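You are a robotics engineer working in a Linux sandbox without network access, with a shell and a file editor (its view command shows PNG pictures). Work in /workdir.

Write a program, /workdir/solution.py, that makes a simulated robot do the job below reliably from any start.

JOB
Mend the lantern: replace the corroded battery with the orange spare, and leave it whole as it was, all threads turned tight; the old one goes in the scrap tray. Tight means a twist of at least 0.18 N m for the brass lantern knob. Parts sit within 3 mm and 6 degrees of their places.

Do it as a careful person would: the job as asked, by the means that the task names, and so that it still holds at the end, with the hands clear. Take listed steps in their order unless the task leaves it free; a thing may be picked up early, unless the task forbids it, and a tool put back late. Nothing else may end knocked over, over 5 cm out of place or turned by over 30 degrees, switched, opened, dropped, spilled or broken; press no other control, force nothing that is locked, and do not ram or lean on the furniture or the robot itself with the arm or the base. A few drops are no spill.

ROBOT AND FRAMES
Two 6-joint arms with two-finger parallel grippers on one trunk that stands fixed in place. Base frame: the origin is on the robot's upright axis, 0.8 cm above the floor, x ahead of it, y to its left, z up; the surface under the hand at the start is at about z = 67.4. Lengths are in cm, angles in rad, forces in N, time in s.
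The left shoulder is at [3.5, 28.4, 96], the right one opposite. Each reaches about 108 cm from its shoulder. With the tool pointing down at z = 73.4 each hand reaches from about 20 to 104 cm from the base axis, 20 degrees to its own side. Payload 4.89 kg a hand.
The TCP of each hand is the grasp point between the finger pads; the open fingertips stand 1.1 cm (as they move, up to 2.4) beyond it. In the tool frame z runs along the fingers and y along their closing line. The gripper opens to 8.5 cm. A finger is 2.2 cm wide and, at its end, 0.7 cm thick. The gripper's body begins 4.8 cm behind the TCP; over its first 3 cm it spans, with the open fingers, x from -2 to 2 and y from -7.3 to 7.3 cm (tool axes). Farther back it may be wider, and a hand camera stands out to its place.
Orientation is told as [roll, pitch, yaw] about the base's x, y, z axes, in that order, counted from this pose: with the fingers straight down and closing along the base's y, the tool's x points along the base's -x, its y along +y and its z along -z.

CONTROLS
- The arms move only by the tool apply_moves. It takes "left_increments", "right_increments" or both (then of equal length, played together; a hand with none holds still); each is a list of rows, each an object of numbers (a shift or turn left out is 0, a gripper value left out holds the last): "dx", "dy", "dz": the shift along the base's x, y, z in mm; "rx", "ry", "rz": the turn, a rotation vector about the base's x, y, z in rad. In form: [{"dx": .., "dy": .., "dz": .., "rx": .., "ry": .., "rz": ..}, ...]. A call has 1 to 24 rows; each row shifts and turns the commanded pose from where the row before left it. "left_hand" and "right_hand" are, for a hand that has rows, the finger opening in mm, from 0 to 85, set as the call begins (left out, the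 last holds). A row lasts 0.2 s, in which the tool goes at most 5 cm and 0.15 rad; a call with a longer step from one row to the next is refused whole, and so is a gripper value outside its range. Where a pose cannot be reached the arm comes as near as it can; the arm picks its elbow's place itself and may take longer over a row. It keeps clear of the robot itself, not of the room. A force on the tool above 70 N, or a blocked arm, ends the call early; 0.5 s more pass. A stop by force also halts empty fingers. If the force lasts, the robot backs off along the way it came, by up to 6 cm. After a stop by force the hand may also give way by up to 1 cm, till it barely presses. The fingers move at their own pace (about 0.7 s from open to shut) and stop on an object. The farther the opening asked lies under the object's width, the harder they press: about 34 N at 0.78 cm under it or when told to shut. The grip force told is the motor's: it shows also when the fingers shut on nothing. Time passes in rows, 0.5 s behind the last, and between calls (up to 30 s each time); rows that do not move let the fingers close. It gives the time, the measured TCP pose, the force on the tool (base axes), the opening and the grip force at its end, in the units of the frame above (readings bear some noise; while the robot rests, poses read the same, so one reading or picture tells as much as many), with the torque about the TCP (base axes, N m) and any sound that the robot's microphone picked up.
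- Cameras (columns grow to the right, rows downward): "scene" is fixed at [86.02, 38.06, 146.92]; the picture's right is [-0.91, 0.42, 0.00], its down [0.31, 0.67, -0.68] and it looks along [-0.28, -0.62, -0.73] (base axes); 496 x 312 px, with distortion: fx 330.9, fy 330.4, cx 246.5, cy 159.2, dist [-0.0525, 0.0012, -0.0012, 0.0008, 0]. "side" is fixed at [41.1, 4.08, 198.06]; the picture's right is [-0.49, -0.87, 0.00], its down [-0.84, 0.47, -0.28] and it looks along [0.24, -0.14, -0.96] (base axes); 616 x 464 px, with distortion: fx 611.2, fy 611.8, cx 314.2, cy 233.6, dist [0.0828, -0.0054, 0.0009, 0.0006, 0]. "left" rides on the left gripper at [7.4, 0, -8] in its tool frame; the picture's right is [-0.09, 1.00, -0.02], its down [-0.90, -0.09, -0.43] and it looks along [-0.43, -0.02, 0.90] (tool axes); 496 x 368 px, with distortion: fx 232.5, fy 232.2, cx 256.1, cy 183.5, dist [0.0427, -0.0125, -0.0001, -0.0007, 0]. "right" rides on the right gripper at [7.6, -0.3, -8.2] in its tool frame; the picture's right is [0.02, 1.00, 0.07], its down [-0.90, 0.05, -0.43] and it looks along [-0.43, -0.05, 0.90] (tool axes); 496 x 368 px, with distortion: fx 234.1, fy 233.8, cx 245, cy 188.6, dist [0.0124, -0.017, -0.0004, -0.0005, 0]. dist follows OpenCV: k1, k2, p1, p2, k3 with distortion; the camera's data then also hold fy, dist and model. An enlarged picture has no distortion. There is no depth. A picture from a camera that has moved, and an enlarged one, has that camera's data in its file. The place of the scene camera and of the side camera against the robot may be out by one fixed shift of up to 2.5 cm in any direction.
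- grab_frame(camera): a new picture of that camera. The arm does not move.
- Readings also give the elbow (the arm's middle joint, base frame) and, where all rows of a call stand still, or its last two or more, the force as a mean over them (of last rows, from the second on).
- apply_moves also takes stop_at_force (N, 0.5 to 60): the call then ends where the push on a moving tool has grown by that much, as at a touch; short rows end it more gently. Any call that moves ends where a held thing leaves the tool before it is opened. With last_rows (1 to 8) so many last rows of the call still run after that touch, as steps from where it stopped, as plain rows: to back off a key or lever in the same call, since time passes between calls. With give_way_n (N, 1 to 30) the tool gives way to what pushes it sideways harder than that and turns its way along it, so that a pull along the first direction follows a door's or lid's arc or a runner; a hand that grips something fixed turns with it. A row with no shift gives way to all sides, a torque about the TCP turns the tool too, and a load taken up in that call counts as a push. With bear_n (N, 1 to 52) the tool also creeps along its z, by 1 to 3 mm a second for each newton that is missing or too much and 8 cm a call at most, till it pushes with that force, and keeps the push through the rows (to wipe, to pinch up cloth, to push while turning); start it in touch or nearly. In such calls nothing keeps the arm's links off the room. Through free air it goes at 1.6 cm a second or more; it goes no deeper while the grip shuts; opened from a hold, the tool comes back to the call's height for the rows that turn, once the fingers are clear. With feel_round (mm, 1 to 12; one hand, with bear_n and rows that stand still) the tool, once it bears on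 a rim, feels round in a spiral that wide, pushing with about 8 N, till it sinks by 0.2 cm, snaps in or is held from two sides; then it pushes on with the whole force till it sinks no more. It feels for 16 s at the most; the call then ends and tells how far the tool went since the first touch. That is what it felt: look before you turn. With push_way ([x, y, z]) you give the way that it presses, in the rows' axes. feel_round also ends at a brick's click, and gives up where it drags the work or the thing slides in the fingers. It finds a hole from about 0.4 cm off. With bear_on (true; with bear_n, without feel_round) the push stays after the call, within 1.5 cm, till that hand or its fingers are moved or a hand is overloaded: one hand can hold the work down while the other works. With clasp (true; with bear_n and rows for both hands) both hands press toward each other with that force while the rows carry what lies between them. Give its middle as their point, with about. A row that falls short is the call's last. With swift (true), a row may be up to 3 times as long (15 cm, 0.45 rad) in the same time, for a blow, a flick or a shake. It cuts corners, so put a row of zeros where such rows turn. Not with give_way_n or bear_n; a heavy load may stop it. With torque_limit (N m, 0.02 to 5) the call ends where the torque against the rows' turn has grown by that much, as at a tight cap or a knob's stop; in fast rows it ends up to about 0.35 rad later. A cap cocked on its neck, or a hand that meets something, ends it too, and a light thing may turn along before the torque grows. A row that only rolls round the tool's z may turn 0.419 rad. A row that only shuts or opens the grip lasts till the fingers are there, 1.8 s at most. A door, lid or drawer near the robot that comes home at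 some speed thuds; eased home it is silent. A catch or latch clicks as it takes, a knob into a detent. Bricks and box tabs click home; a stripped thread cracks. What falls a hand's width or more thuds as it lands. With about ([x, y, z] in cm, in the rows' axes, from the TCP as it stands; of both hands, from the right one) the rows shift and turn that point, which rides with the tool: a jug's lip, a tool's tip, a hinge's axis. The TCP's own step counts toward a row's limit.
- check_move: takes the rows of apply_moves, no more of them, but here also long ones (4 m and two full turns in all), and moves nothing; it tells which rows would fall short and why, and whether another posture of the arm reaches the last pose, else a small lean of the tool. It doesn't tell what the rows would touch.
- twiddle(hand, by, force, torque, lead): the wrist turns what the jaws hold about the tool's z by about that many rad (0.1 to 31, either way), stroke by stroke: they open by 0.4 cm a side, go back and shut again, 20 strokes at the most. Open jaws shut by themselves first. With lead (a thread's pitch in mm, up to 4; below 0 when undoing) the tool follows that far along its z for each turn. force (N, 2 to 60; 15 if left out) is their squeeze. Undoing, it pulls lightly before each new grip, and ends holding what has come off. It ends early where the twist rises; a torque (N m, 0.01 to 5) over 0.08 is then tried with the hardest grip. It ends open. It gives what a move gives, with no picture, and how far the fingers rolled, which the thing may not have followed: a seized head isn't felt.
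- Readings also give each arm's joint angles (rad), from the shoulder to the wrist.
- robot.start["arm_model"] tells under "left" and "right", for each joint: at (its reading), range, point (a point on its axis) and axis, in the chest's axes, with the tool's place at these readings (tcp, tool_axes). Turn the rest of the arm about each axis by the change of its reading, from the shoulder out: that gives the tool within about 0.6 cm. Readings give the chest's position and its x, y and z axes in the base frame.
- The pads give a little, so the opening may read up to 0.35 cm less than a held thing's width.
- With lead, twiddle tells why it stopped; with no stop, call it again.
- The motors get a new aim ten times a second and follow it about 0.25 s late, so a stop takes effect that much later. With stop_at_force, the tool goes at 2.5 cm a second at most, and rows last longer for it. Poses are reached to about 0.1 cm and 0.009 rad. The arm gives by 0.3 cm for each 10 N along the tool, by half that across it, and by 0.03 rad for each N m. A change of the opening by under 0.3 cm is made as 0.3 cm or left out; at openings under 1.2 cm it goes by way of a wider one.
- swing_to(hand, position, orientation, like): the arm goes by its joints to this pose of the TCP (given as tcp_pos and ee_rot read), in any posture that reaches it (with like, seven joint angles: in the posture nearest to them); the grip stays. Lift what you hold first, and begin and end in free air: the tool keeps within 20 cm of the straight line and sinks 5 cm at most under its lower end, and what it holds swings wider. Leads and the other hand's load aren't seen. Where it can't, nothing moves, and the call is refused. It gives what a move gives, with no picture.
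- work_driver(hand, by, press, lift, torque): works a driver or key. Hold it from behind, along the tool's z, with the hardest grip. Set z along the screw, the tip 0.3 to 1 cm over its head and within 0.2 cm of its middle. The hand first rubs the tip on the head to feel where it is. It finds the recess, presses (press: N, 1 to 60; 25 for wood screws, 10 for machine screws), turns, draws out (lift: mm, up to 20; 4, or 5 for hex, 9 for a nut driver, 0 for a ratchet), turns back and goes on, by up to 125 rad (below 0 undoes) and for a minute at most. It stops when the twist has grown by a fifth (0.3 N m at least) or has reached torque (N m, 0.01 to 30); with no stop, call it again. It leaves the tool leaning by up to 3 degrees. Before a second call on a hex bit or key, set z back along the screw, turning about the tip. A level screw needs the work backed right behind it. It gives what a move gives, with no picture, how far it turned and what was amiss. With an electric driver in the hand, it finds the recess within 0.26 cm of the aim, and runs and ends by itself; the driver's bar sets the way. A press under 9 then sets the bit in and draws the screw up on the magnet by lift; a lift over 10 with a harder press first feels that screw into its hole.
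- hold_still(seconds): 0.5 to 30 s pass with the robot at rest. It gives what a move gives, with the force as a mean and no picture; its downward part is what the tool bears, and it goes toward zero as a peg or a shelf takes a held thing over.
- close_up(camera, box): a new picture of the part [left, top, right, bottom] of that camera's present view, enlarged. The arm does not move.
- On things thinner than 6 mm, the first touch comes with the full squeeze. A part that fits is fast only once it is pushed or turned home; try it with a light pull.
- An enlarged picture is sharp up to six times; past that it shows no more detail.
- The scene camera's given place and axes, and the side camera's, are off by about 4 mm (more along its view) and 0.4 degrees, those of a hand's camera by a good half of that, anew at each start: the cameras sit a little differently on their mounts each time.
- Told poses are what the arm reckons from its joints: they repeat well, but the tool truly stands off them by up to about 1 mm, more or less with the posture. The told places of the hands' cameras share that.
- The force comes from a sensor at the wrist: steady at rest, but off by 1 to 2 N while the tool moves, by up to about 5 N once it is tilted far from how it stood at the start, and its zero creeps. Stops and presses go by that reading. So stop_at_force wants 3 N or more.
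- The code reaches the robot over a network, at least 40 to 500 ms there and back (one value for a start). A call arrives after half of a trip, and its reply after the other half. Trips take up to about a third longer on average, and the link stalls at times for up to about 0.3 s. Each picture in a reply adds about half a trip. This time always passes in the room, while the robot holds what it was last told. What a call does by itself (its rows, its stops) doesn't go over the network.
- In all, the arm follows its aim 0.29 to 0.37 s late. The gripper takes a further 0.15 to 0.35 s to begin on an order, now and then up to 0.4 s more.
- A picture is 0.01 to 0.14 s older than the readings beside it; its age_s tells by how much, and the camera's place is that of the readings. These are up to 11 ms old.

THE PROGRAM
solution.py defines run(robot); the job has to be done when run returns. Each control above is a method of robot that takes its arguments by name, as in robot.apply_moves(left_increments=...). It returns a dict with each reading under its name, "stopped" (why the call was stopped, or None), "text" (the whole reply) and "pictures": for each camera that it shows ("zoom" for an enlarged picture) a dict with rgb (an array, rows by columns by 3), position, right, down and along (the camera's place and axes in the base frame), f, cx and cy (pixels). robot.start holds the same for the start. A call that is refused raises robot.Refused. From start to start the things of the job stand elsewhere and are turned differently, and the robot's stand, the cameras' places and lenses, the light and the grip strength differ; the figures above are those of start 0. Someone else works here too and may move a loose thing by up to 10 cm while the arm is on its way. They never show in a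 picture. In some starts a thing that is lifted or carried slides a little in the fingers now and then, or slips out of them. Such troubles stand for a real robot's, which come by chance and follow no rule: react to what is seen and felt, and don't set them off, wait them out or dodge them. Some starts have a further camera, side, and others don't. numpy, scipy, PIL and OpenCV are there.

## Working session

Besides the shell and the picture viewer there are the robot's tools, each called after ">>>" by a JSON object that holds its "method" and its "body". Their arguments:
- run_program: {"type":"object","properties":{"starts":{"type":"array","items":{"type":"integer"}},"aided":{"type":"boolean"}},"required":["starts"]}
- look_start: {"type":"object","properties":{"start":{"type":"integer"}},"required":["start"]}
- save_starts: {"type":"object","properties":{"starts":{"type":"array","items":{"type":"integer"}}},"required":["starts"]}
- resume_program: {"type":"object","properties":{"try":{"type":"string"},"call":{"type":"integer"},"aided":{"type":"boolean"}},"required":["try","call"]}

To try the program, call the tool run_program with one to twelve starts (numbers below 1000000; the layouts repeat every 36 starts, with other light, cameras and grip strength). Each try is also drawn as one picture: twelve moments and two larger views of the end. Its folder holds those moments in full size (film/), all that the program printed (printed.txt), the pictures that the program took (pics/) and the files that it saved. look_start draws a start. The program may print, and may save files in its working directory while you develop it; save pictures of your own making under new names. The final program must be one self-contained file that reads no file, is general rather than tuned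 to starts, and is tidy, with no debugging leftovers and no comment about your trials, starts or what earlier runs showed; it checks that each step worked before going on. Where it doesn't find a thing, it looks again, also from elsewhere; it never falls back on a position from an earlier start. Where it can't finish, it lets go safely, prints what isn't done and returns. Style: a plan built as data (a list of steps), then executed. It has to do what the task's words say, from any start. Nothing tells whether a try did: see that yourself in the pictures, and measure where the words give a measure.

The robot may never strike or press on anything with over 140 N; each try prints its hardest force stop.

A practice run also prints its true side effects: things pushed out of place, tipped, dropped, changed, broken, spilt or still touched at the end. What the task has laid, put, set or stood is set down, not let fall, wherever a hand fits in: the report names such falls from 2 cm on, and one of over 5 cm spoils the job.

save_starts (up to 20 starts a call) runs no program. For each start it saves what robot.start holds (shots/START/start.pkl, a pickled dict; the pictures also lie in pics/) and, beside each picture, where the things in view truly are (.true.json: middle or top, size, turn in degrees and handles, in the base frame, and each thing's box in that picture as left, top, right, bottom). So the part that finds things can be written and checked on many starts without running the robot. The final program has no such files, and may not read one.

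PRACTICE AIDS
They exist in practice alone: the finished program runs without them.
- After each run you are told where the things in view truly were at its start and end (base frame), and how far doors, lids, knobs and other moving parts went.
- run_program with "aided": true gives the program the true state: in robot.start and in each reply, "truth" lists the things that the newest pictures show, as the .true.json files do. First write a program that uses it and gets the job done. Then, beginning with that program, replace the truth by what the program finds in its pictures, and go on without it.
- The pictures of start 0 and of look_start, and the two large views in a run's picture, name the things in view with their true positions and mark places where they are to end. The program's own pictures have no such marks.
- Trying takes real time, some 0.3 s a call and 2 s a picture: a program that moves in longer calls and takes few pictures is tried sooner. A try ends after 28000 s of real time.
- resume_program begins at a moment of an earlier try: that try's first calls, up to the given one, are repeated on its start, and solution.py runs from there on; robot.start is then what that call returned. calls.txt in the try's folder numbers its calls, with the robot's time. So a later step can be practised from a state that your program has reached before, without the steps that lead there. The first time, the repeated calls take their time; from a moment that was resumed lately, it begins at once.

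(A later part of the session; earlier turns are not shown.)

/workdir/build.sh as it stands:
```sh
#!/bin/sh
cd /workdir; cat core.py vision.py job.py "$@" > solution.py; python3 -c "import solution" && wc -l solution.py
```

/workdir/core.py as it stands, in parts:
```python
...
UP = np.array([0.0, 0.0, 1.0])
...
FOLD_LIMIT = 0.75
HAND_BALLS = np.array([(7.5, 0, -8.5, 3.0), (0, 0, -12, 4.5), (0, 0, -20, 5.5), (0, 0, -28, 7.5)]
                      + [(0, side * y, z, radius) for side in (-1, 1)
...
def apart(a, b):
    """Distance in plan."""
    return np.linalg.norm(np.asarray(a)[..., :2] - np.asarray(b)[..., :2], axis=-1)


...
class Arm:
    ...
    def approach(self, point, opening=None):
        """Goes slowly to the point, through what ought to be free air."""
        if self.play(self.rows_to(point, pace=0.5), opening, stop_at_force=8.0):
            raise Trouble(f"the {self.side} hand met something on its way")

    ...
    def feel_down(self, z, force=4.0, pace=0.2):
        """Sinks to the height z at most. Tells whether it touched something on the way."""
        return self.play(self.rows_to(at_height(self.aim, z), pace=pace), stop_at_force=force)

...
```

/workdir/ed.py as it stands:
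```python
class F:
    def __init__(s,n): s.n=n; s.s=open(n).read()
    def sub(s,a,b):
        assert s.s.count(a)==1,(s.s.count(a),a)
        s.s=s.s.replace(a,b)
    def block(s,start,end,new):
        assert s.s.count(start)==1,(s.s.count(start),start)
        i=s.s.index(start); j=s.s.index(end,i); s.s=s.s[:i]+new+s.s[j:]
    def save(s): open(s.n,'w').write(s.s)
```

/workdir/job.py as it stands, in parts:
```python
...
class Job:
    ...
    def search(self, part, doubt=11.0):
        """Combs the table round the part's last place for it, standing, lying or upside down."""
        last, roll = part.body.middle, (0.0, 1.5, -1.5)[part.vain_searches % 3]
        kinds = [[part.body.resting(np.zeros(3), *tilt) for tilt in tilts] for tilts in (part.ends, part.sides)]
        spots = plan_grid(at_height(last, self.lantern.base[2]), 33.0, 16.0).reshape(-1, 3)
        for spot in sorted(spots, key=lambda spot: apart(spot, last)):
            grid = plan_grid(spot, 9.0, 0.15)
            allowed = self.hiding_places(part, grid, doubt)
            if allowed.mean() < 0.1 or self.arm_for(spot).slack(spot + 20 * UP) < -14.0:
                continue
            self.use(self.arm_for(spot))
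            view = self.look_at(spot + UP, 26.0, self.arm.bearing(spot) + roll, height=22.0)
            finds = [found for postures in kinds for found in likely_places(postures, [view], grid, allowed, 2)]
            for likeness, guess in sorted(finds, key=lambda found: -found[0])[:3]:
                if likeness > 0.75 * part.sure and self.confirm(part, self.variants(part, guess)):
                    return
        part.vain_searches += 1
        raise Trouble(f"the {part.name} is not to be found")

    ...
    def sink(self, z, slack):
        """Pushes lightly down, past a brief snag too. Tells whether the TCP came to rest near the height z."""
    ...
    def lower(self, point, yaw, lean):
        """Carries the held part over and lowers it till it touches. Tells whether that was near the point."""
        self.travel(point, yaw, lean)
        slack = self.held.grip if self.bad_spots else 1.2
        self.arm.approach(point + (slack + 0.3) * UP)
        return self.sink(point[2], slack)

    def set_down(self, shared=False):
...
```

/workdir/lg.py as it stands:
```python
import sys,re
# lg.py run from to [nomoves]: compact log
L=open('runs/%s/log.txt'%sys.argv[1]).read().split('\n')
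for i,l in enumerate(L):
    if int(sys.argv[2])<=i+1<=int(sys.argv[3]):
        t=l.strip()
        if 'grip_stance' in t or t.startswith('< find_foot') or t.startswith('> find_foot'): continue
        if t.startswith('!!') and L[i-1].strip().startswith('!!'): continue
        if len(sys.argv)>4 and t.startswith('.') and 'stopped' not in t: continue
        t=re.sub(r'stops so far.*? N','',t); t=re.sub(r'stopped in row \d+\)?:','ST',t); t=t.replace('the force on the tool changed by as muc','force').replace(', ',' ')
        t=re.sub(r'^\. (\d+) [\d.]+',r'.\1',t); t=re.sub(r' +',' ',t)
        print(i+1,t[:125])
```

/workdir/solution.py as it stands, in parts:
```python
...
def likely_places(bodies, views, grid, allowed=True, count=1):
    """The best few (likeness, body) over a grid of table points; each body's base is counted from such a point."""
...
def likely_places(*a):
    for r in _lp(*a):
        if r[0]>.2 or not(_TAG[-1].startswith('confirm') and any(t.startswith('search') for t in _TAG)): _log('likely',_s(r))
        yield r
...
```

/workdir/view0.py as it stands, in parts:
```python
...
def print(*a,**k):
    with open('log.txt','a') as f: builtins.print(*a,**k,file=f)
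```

>>> {"method": "run_program", "body": {"starts": [65,66,62,63,64,129], "aided": true}}

```text
start 65: the program ran to its end; ended at 460 s after 191 calls; force stops 0; side effects: none; picture: runs/040_start65/film.png
truly, at the start (base frame, cm): cast lantern foot middle [78.4, 3.5, 71.6], turned -103.0 degrees; clear lantern globe middle [78.4, 3.5, 70.9], turned -103.0 degrees; solar lantern hood middle [78.4, 3.5, 74.5], turned -103.0 degrees; orange spare middle [84.3, 22.4, 69.8], turned 168.0 degrees; brass lantern knob middle [78.4, 3.5, 76.5], turned 75.0 degrees; corroded battery middle [78.7, 4.7, 71.2], turned -103.0 degrees; scrap top [81.5, -12.1, 66.9], turned -135.0 degrees; scrap tray middle [81.5, -12.1, 67.6], turned -135.0 degrees; battery tester middle [92.3, -29.5, 67.7], turned -71.0 degrees
truly, at the end (base frame, cm): cast lantern foot middle [78.5, 3.5, 71.6], turned -94.0 degrees; clear lantern globe middle [78.5, 3.5, 70.9], turned -94.0 degrees; solar lantern hood middle [78.5, 3.5, 74.5], turned -94.0 degrees; orange spare middle [84.2, 22.5, 69.8], turned 159.0 degrees; brass lantern knob middle [85.3, 13.9, 67.3], turned -54.0 degrees; corroded battery middle [78.6, 4.7, 71.2], turned -94.0 degrees; scrap top [81.5, -12.1, 66.9], turned -135.0 degrees
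truly, parts that move: tachometer button slides from 0 (shut) to 2 (open) mm: -0 at the start, -0 to -0 on the way, -0 at the end; pickup leads turns from -4 (shut) to 30 (open) degrees: -0.1 at the start, -0.1 to -0.1 on the way, -0.1 at the end; copper pickup ring turns from -20 (shut) to 20 (open) degrees: -0.5 at the start, -0.5 to -0.5 on the way, -0.5 at the end; light meter power button slides from 0 (shut) to 2 (open) mm: -0 at the start, -0 to -0 on the way, -0 at the end; flashlight button slides from 0 (shut) to 2 (open) mm: -0 at the start, -0 to -0 on the way, -0 at the end
Trouble: LAID knob
Trouble: the left hand met something on its way
Trouble: the left hand met something on its way
Trouble: the left hand met something on its way
Trouble: the left hand met something on its way
Trouble: the left hand met something on its way
Not done: put the knob aside; put the hood aside; put the globe aside; lay the old battery in the scrap tray; put the spare in; put the globe back; put the hood back; set the knob on the rod; screw the knob tight; stand the lantern where it was; look the work over; take the hands away.

start 66: the program ran to its end; ended at 894 s after 393 calls; force stops 0; side effects: none; picture: runs/040_start66/film.png
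truly, at the start (base frame, cm): cast lantern foot middle [86.5, -8.3, 73.5], turned -105.0 degrees; clear lantern globe middle [86.5, -8.3, 72.8], turned -105.0 degrees; solar lantern hood middle [86.5, -8.3, 76.4], turned -105.0 degrees; orange spare middle [93.3, 12.2, 71.8], turned 105.0 degrees; brass lantern knob middle [86.5, -8.3, 78.3], turned 173.0 degrees; corroded battery middle [86.8, -7.1, 73.1], turned -105.0 degrees; scrap top [89.0, -29.0, 68.8], turned -127.0 degrees
truly, at the end (base frame, cm): cast lantern foot middle [86.6, -8.3, 73.5], turned -104.0 degrees; clear lantern globe middle [86.6, -8.3, 72.8], turned -104.0 degrees; solar lantern hood middle [86.6, -8.3, 76.4], turned -104.0 degrees; orange spare middle [93.3, 12.2, 71.8], turned 105.0 degrees; brass lantern knob middle [92.7, -8.9, 69.6], turned -3.0 degrees; corroded battery middle [86.9, -7.1, 73.1], turned -104.0 degrees; scrap top [89.0, -29.0, 68.8], turned -127.0 degrees
truly, parts that move: light meter power button slides from 0 (shut) to 2 (open) mm: -0 at the start, -0 to -0 on the way, -0 at the end; copper pickup ring turns from -20 (shut) to 20 (open) degrees: -1.9 at the start, -1.9 to -1.9 on the way, -1.9 at the end; tester jaw slides from 9 (shut) to 0 (open) mm: 0 at the start, 0 to 0 on the way, 0 at the end; tachometer button slides from 0 (shut) to 2 (open) mm: -0 at the start, -0 to -0 on the way, -0 at the end; pickup leads turns from -4 (shut) to 30 (open) degrees: -0.7 at the start, -0.7 to -0.7 on the way, -0.7 at the end; flashlight button slides from 0 (shut) to 2 (open) mm: -0 at the start, -0 to -0 on the way, -0 at the end
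Trouble: LAID knob
Trouble: the knob is not to be found
Trouble: the knob cannot be got at
Trouble: the knob cannot be got at
Trouble: the knob cannot be got at
Not done: put the knob aside; put the hood aside; put the globe aside; lay the old battery in the scrap tray; put the spare in; put the globe back; put the hood back; set the knob on the rod; screw the knob tight; stand the lantern where it was; look the work over; take the hands away.

start 62: the program ran to its end; ended at 1567 s after 579 calls; force stops 0; side effects: none; picture: runs/040_start62/film.png
truly, at the start (base frame, cm): cast lantern foot middle [87.3, 24.1, 71.4], turned -59.0 degrees; clear lantern globe middle [87.3, 24.1, 70.7], turned -59.0 degrees; solar lantern hood middle [87.3, 24.1, 74.2], turned -59.0 degrees; orange spare middle [86.1, 37.9, 69.7], turned -140.0 degrees; brass lantern knob middle [87.3, 24.1, 76.1], turned -73.0 degrees; corroded battery middle [86.6, 25.1, 71.0], turned -59.0 degrees; scrap top [89.3, -8.4, 66.8], turned -119.0 degrees; spare cell holder middle [86.0, 39.6, 67.6], turned -88.0 degrees
truly, at the end (base frame, cm): cast lantern foot middle [87.4, 24.0, 71.4], turned -67.0 degrees; clear lantern globe middle [87.4, 24.1, 70.7], turned -68.0 degrees; solar lantern hood middle [87.4, 24.1, 74.1], turned -58.0 degrees; orange spare middle [86.9, 25.1, 71.0], turned 118.0 degrees; brass lantern knob middle [87.4, 24.0, 75.9], turned -180.0 degrees; corroded battery middle [90.1, -8.4, 67.5], turned 42.0 degrees; scrap top [89.3, -8.4, 66.8], turned -119.0 degrees
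truly, parts that move: light meter power button slides from 0 (shut) to 2 (open) mm: -0 at the start, -0 to -0 on the way, -0 at the end; copper pickup ring turns from -20 (shut) to 20 (open) degrees: -2.9 at the start, -2.9 to -2.9 on the way, -2.9 at the end; pickup leads turns from -4 (shut) to 30 (open) degrees: -1.3 at the start, -1.3 to -1.3 on the way, -1.3 at the end; toy robot body turns from -16 (shut) to 16 (open) degrees: -0 at the start, -0 to -0 on the way, -0 at the end; tachometer button slides from 0 (shut) to 2 (open) mm: -0 at the start, -0 to -0 on the way, -0 at the end; tester jaw slides from 8 (shut) to 0 (open) mm: 0 at the start, 0 to 0 on the way, 0 at the end
Trouble: LAID knob
Trouble: stopped in row 9 (left hand): the held thing left the tool; the commanded pose is now the measured one
Trouble: LAID old battery
Trouble: stopped in row 19 (left hand): the held thing left the tool; the commanded pose is now the measured one
Trouble: LAID spare
Trouble: stopped in row 1 (left hand): the held thing left the tool; the commanded pose is now the measured one
Trouble: stopped in row 10 (left hand): the held thing left the tool; the commanded pose is now the measured one
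The knob is tightened to 0.37 N m.
The lantern is mended.

start 63: the program ran to its end; ended at 1647 s after 726 calls; force stops 0; side effects: none; picture: runs/040_start63/film.png
truly, at the start (base frame, cm): cast lantern foot middle [74.8, 6.6, 71.8], turned -91.0 degrees; clear lantern globe middle [74.8, 6.6, 71.1], turned -91.0 degrees; solar lantern hood middle [74.8, 6.6, 74.6], turned -91.0 degrees; orange spare middle [83.7, 20.6, 70.1], turned 53.0 degrees; brass lantern knob middle [74.8, 6.6, 76.5], turned 114.0 degrees; corroded battery middle [74.8, 7.8, 71.4], turned -91.0 degrees; scrap top [81.9, -17.6, 67.2], turned -120.0 degrees; spare cell holder middle [83.9, 22.3, 68.0], turned -96.0 degrees; scrap tray middle [81.9, -17.6, 67.9], turned -120.0 degrees; light meter power button middle [92.7, 31.1, 68.9], slid to -0.0 (shut 0.0, open 0.2)
truly, at the end (base frame, cm): cast lantern foot middle [74.9, 6.7, 71.8], turned -77.0 degrees; clear lantern globe middle [74.8, 6.6, 71.1], turned -79.0 degrees; solar lantern hood middle [74.9, 6.6, 74.6], turned -76.0 degrees; orange spare middle [74.6, 7.9, 71.4], turned -163.0 degrees; brass lantern knob middle [74.9, 6.7, 76.4], turned 56.0 degrees; corroded battery middle [82.4, -17.4, 67.8], turned 36.0 degrees; scrap top [82.0, -17.6, 67.2], turned -120.0 degrees
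truly, parts that move: light meter power button slides from 0 (shut) to 2 (open) mm: -0 at the start, -0 to -0 on the way, -0 at the end; copper pickup ring turns from -20 (shut) to 20 (open) degrees: 1 at the start, 1 to 1 on the way, 1 at the end; tachometer button slides from 0 (shut) to 2 (open) mm: -0 at the start, -0 to -0 on the way, -0 at the end; pickup leads turns from -4 (shut) to 30 (open) degrees: 0.7 at the start, 0.7 to 0.7 on the way, 0.7 at the end; tester jaw slides from 8 (shut) to 0 (open) mm: 0 at the start, 0 to 0 on the way, 0 at the end; flashlight button slides from 0 (shut) to 2 (open) mm: -0 at the start, -0 to -0 on the way, -0 at the end
Trouble: LAID knob
Trouble: the knob is not to be found
Trouble: LAID old battery
Trouble: the fingers missed the old battery
Trouble: LAID spare
Trouble: the fingers missed the spare
The knob is tightened to 0.35 N m.
The lantern is mended.

start 64: the program ran to its end; ended at 1549 s after 609 calls; force stops 0; side effects: none; picture: runs/040_start64/film.png
truly, at the start (base frame, cm): cast lantern foot middle [87.9, -12.4, 73.0], turned -59.0 degrees; clear lantern globe middle [87.9, -12.4, 72.4], turned -59.0 degrees; solar lantern hood middle [87.9, -12.4, 75.8], turned -59.0 degrees; orange spare middle [90.7, 11.2, 71.4], turned -125.0 degrees; brass lantern knob middle [87.9, -12.4, 77.6], turned 133.0 degrees; corroded battery middle [87.3, -11.4, 72.7], turned -59.0 degrees; scrap top [80.4, -35.1, 68.5], turned -135.0 degrees; spare cell holder middle [89.5, 11.1, 69.3], turned -75.0 degrees
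truly, at the end (base frame, cm): cast lantern foot middle [88.0, -12.4, 73.0], turned -59.0 degrees; clear lantern globe middle [88.0, -12.4, 72.4], turned -59.0 degrees; solar lantern hood middle [88.0, -12.4, 75.8], turned -59.0 degrees; orange spare middle [90.7, 11.2, 71.4], turned -125.0 degrees; brass lantern knob middle [82.4, -13.3, 69.2], turned 5.0 degrees; corroded battery middle [87.4, -11.4, 72.7], turned -59.0 degrees; scrap top [80.4, -35.1, 68.5], turned -135.0 degrees
truly, parts that move: pickup leads turns from -4 (shut) to 30 (open) degrees: -0.9 at the start, -0.9 to -0.9 on the way, -0.9 at the end; copper pickup ring turns from -20 (shut) to 20 (open) degrees: -1.7 at the start, -1.7 to -1.7 on the way, -1.7 at the end; tachometer button slides from 0 (shut) to 2 (open) mm: -0 at the start, -0 to -0 on the way, -0 at the end; tester jaw slides from 8 (shut) to 0 (open) mm: 0 at the start, 0 to 0 on the way, 0 at the end; light meter power button slides from 0 (shut) to 2 (open) mm: -0 at the start, -0 to -0 on the way, -0 at the end; flashlight button slides from 0 (shut) to 2 (open) mm: -0 at the start, -0 to -0 on the way, -0 at the end
Trouble: LAID knob
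Trouble: the knob is not to be found
Trouble: the fingers met something on their way to the knob
Trouble: the fingers met something on their way to the knob
Trouble: the fingers met something on their way to the knob
Not done: put the knob aside; put the hood aside; put the globe aside; lay the old battery in the scrap tray; put the spare in; put the globe back; put the hood back; set the knob on the rod; screw the knob tight; stand the lantern where it was; look the work over; take the hands away.

start 129: the program ran to its end; ended at 1204 s after 481 calls; force stops 0; side effects: none; picture: runs/040_start129/film.png
truly, at the start (base frame, cm): cast lantern foot middle [79.9, -6.6, 74.0], turned -42.0 degrees; clear lantern globe middle [79.9, -6.6, 73.3], turned -42.0 degrees; solar lantern hood middle [79.9, -6.6, 77.1], turned -42.0 degrees; orange spare middle [59.1, 10.3, 72.1], turned -136.0 degrees; brass lantern knob middle [79.9, -6.6, 79.2], turned 74.0 degrees; corroded battery middle [79.0, -5.7, 73.6], turned -42.0 degrees; scrap top [98.4, -8.4, 68.9], turned -40.0 degrees; light meter power button middle [65.0, 28.7, 70.6], slid to -0.0 (shut 0.0, open 0.2); spare cell holder middle [57.7, 11.3, 69.8], turned -37.0 degrees; light meter middle [63.9, 31.6, 70.0], turned 21.0 degrees; black plastic cover middle [77.7, 36.1, 69.5], turned -34.0 degrees; solar transmitter board middle [83.6, 30.5, 69.3], turned -31.0 degrees; flashlight button middle [49.3, 36.9, 71.5], slid to -0.0 (shut 0.0, open 0.2); red flashlight middle [49.0, 35.5, 70.2], turned 76.0 degrees; copper pickup ring middle [91.5, 23.2, 69.0], turned to -1.9 degrees (shut -20.0, open 20.0); blank sheet middle [92.1, 12.2, 68.6], its own corners [[79.6, 12.2, 68.6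], [97.2, 0.9, 68.6], [104.5, 12.2, 68.6], [87.0, 23.5, 68.6]], 100% lying open
truly, at the end (base frame, cm): cast lantern foot middle [80.0, -6.9, 74.0], turned -48.0 degrees; clear lantern globe middle [80.1, -6.9, 73.2], turned -45.0 degrees; solar lantern hood middle [80.1, -6.9, 77.1], turned -46.0 degrees; orange spare middle [79.2, -6.0, 73.6], turned -108.0 degrees; brass lantern knob middle [80.0, -6.9, 79.0], turned -63.0 degrees; corroded battery middle [97.6, -8.2, 69.6], turned -11.0 degrees; scrap top [98.4, -8.4, 68.9], turned -40.0 degrees; flashlight button middle [49.3, 36.9, 71.5], slid to -0.0 (shut 0.0, open 0.2); red flashlight middle [49.0, 35.5, 70.2], turned 76.0 degrees; log pad middle [42.4, 47.1, 68.9], turned -27.0 degrees; light meter middle [63.9, 31.6, 70.0], turned 21.0 degrees; light meter power button middle [65.0, 28.7, 70.6], slid to -0.0 (shut 0.0, open 0.2); compass needle middle [62.4, 45.5, 69.2], turned to 0.0 degrees (shut 0.0, open 360.0); brass compass middle [62.4, 45.5, 69.1], turned -35.0 degrees; blue lens cloth middle [50.5, 61.6, 68.6], its own corners [[40.9, 59.1, 68.6], [52.4, 52.8, 68.9], [59.5, 63.7, 68.6], [48.0, 70.1, 68.8]], 100% lying open; spare cell holder middle [57.7, 11.3, 69.8], turned -37.0 degrees
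truly, parts that move: light meter power button slides from 0 (shut) to 2 (open) mm: -0 at the start, -0 to -0 on the way, -0 at the end; flashlight button slides from 0 (shut) to 2 (open) mm: -0 at the start, -0 to -0 on the way, -0 at the end; copper pickup ring turns from -20 (shut) to 20 (open) degrees: -1.9 at the start, -1.9 to -1.9 on the way, -1.9 at the end; compass needle turns from 0 (shut) to 360 (open) degrees: 0 at the start, 0 to 0 on the way, 0 at the end; tachometer button slides from 0 (shut) to 2 (open) mm: -0 at the start, -0 to -0 on the way, -0 at the end; tester jaw slides from 9 (shut) to 0 (open) mm: 0 at the start, 0 to 0 on the way, 0 at the end
Trouble: LAID knob
Trouble: stopped in row 9 (right hand): the held thing left the tool; the commanded pose is now the measured one
Trouble: LAID old battery
Trouble: LAID spare
Trouble: the fingers missed the spare
Trouble: the fingers met something on their way to the globe
The knob is tightened to 0.40 N m.
The lantern is mended.
```

```bash
cd /workdir; n=$(grep -n "met something" runs/040_start65/log.txt | head -1 | cut -d: -f1); python3 lg.py 040_start65 $((n-14)) $((n+16)); echo;  grep -n "FOUND\|> grasp\|pull_clear\|!! take\|LAID" runs/040_start64/log.txt | cut -c1-130 | tail -16; grep -B1 "!! grasp" runs/040_start64/log.txt | grep "^ *\." | cut -c1-120; grep -n -A3 "> search knob" runs/040_start6[346]/log.txt | grep -c search; for r in 63 64; do grep -n -A12 "> search knob" runs/040_start$r/log.txt | grep "search\|-   likely" | cut -c1-100 | head -10; grep FOUND runs/040_start$r/log.txt | sed -n 2p; done
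```

```text
262 .154 l [85.9 12.77 80.86] [-0.499 -1.756] F [-0.5 0.4 -0.3] T 0.03 w 8.53
263 .155 l [85.89 12.76 80.87] [-0.499 -1.756] F [-0.5 0.6 0.0] T 0.04 w 8.53
264 .156 l [85.86 12.72 71.61] [-0.499 -1.754] F [-0.3 0.6 0.2] T 0.03 w 3.95
265 .157 l [85.83 12.75 69.36] [-0.499 -1.754] F [0.0 0.3 0.3] T 0.01 w 3.95
266 .158 l [85.83 12.76 69.37] [-0.499 -1.754] F [0.1 0.7 0.2] T 0.01 w 2.03
267 > note_held knob B[85.47 10.72 67.57][0.18 0.98 0. ]
268 HOLD B[-0.95 0. 2.57][ 0.88 -0. -0.48] -1.070796
269 > set_down
270 > lower [85.63 15.54 68.57] 1.50 -1.07
271 .159 l [81.13 13.05 81.28] [-0.005 -1.752] F [0.2 0.3 -0.8] T 0.0 w 2.03
272 .160 l [81.39 15.8 81.18] [0.0 1.497] F [-0.2 0.3 -1.0] T 0.0 w 2.03
273 > venture [85.63 15.54 81.23] 1.50 -1.07
274 .161 l [85.63 15.55 81.25] [1.072 1.499] F [-0.9 1.2 -0.4] T 0.14 w 2.03
275 .162 l [85.67 15.58 70.77] [1.066 1.501] F [-0.9 0.7 2.0] T 0.14 w 2.03 ST force
276 !! lower the left hand met something on its way
280 > recover
281 .163 l [85.65 15.58 70.76] [1.064 1.503] F [-0.7 0.4 2.1] T 0.13 w 2.03
282 > set_down
283 > lower [85.63 15.54 68.57] 1.50 -1.07
284 .164 l [81.37 15.9 81.2] [0.002 1.501] F [0.0 0.4 -1.3] T -0.01 w 2.03
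285 .165 l [81.37 15.87 81.17] [0.003 1.501] F [-0.5 0.2 -0.7] T 0.0 w 2.03
286 > venture [85.63 15.54 81.23] 1.50 -1.07
287 .166 l [85.67 15.6 81.21] [1.068 1.492] F [-0.9 1.0 -0.2] T 0.16 w 2.03
288 .167 l [85.65 15.59 81.16] [1.066 1.494] F [-0.8 0.9 -0.5] T 0.13 w 2.03
289 .168 l [85.63 15.54 70.7] [1.058 1.503] F [-0.8 0.4 2.0] T 0.14 w 2.03 ST force
290 !! lower the left hand met something on its way

67: FOUND [90.7  11.16 71.4 ] [0. 0. 1.] true [90.7, 11.2, 71.4] 0
113: !! unscrew LAID knob
546:  !! take the knob is not to be found
899:   FOUND [ 91.01 -49.47  69.21] [-0.72  0.69  0.  ] true [82.4, -13.3, 69.2] 90
901:  > grasp knob [ 90.11 -48.61  70.99] -0.76 0.50
907:  !! take the fingers met something on their way to the knob
925:  FOUND [ 91.2  -49.32  69.21] [-0.72  0.69  0.  ] true [82.4, -13.3, 69.2] 90
926:  > pull_clear knob
927:   > grasp knob [ 90.83 -49.71  71.1 ] 0.81 0.35
937:   !! pull_clear the fingers met something on their way to the knob
938:  !! take the fingers met something on their way to the knob
956:  FOUND [ 91.23 -49.29  69.21] [-0.72  0.69  0.  ] true [82.4, -13.3, 69.2] 90
957:  > pull_clear knob
958:   > grasp knob [ 90.83 -48.92  71.09] -0.76 0.35
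964:   !! pull_clear the fingers met something on their way to the knob
965:  !! take the fingers met something on their way to the knob
   . 573 1474.1 r [90.11, -48.61, 71.95] [-0.501, -0.757] F [-0.5, -1.6, 0.5] T 0.11 w 3.88 stopped in row 5): the force
    . 590 1507.4 r [90.86, -49.74, 72.84] [-0.351, 0.806] F [1.0, -2.1, 1.3] T 0.07 w 3.36 stopped in row 4): the force 
    . 604 1537.5 r [90.86, -48.88, 71.95] [-0.351, -0.761] F [-0.1, -0.9, 0.8] T 0.03 w 3.92 stopped in row 5): the forc
6
144:  > search knob
146-   likely (0.40,B[79.17  3.67 66.93])
147-   likely (0.28,B[79.62  6.82 68.51][ 0.  0. -1.])
148-   likely (0.38,B[78.98  4.31 67.99][ 0.05 -1.    0.  ])
149-   likely (0.31,B[80.38  6.62 67.99][-0.97  0.25  0.  ])
512:  > search knob
514-   likely (0.32,B[77.07  5.17 68.51][ 0.  0. -1.])
515-   likely (0.31,B[75.87  9.52 66.93])
516-   likely (0.34,B[76.92  4.74 67.99][0.37 0.93 0.  ])
517-   likely (0.33,B[71.99  9.94 67.99][-0.6  0.8  0. ])
   FOUND [71.04 11.07 67.99] [0.66 0.75 0.  ] true [70.9, 11.1, 67.9] 90
131:  > search knob
133-   likely (0.31,B[91.13 -9.52 69.73][ 0.  0. -1.])
134-   likely (0.30,B[ 82.43 -13.42  69.73][ 0.  0. -1.])
135-   likely (0.34,B[91.84 -9.34 69.21][-0.91 -0.42  0.  ])
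136-   likely (0.30,B[ 91.84 -14.04  69.21][-0.91  0.41  0.  ])
565:  > search knob
567-   likely (0.34,B[87.38 -8.32 68.17])
568-   likely (0.31,B[90.53 -7.57 69.73][ 0.  0. -1.])
569-   likely (0.35,B[ 91.48 -10.02  69.21][-0.45 -0.89  0.  ])
570-   likely (0.33,B[87.24 -8.89 69.21][0.37 0.93 0.  ])
   FOUND [ 91.01 -49.47  69.21] [-0.72  0.69  0.  ] true [82.4, -13.3, 69.2] 90
```

View /workdir/runs/040_start65/film.png

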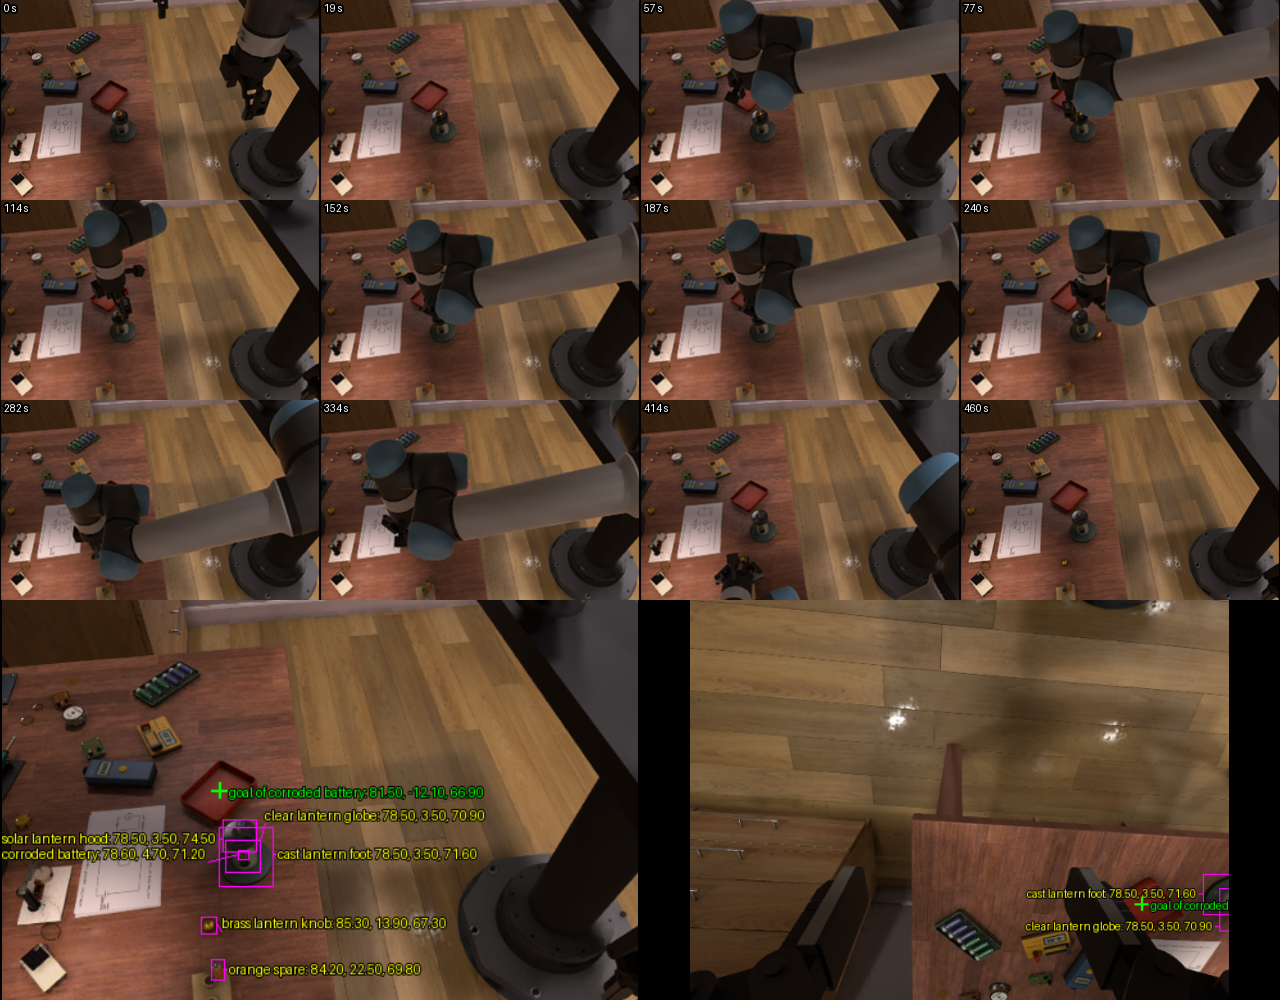

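```bash
cd /workdir && python3 - <<'E'
from ed import F
f=F('core.py')
f.sub("[(7.5, 0, -8.5, 3.0), (0, 0, -12, 4.5),","[(7.5, 0, -8.5, 3.0), (0, 0, -6.5, 2.8), (0, 0, -12, 4.5),")
f.save()
f=F('job.py')
f.sub('''        self.arm.approach(point + (slack + 0.3) * UP)
        return self.sink(point[2], slack)
''','''        met = self.arm.feel_down(point[2] + slack + 0.3, force=8.0, pace=0.5)
        return not met and self.sink(point[2], slack)
''')
f.sub('''            finds = [found for postures in kinds for found in likely_places(postures, [view], grid, allowed, 2)]
''','''            odds = allowed * np.where(apart(grid, self.lantern.base) < self.lantern.radius + 0.5, 0.8, 1.0)
            finds = [found for postures in kinds for found in likely_places(postures, [view], grid, odds, 2)]
''')
f.save()
E
./build.sh && awk 'length>120' solution.py; python3 -m pyflakes solution.py 2>/dev/null; cp solution.py solution_041.py; grep -n "#" solution.py | cut -c1-130; ls runs | sed 's/.*start//' | sort -nu | tail -5; python3 -c "print([(s,s%36) for s in range(300,312)])"
```

```text
1571 solution.py
64:# ---------------------------------------------------------------- arms
287:# ---------------------------------------------------------------- pictures
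375:# ---------------------------------------------------------------- round things
571:# ---------------------------------------------------------------- the table and the tray
662:# ---------------------------------------------------------------- the lantern's build
663:# These are proportions: the lantern's true width and height are measured, and scale them.
686:    grip: float        # how far below its top the fingertips take it
687:    seat: float        # the height of its underside when it is set on the lantern
688:    entry: float       # how far it sinks from where it meets the lantern to its seat
689:    sure: float        # the likeness from which it counts as seen
721:# ---------------------------------------------------------------- the work
758:    # ------------------------------------------------------------ moving about
842:    # ------------------------------------------------------------ looking
1094:    # ------------------------------------------------------------ taking and leaving
1300:    # ------------------------------------------------------------ the steps of the repair
1518:# ---------------------------------------------------------------- the plan
227
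230
235
255
256
[(300, 12), (301, 13), (302, 14), (303, 15), (304, 16), (305, 17), (306, 18), (307, 19), (308, 20), (309, 21), (310, 22), (311, 23)]
```

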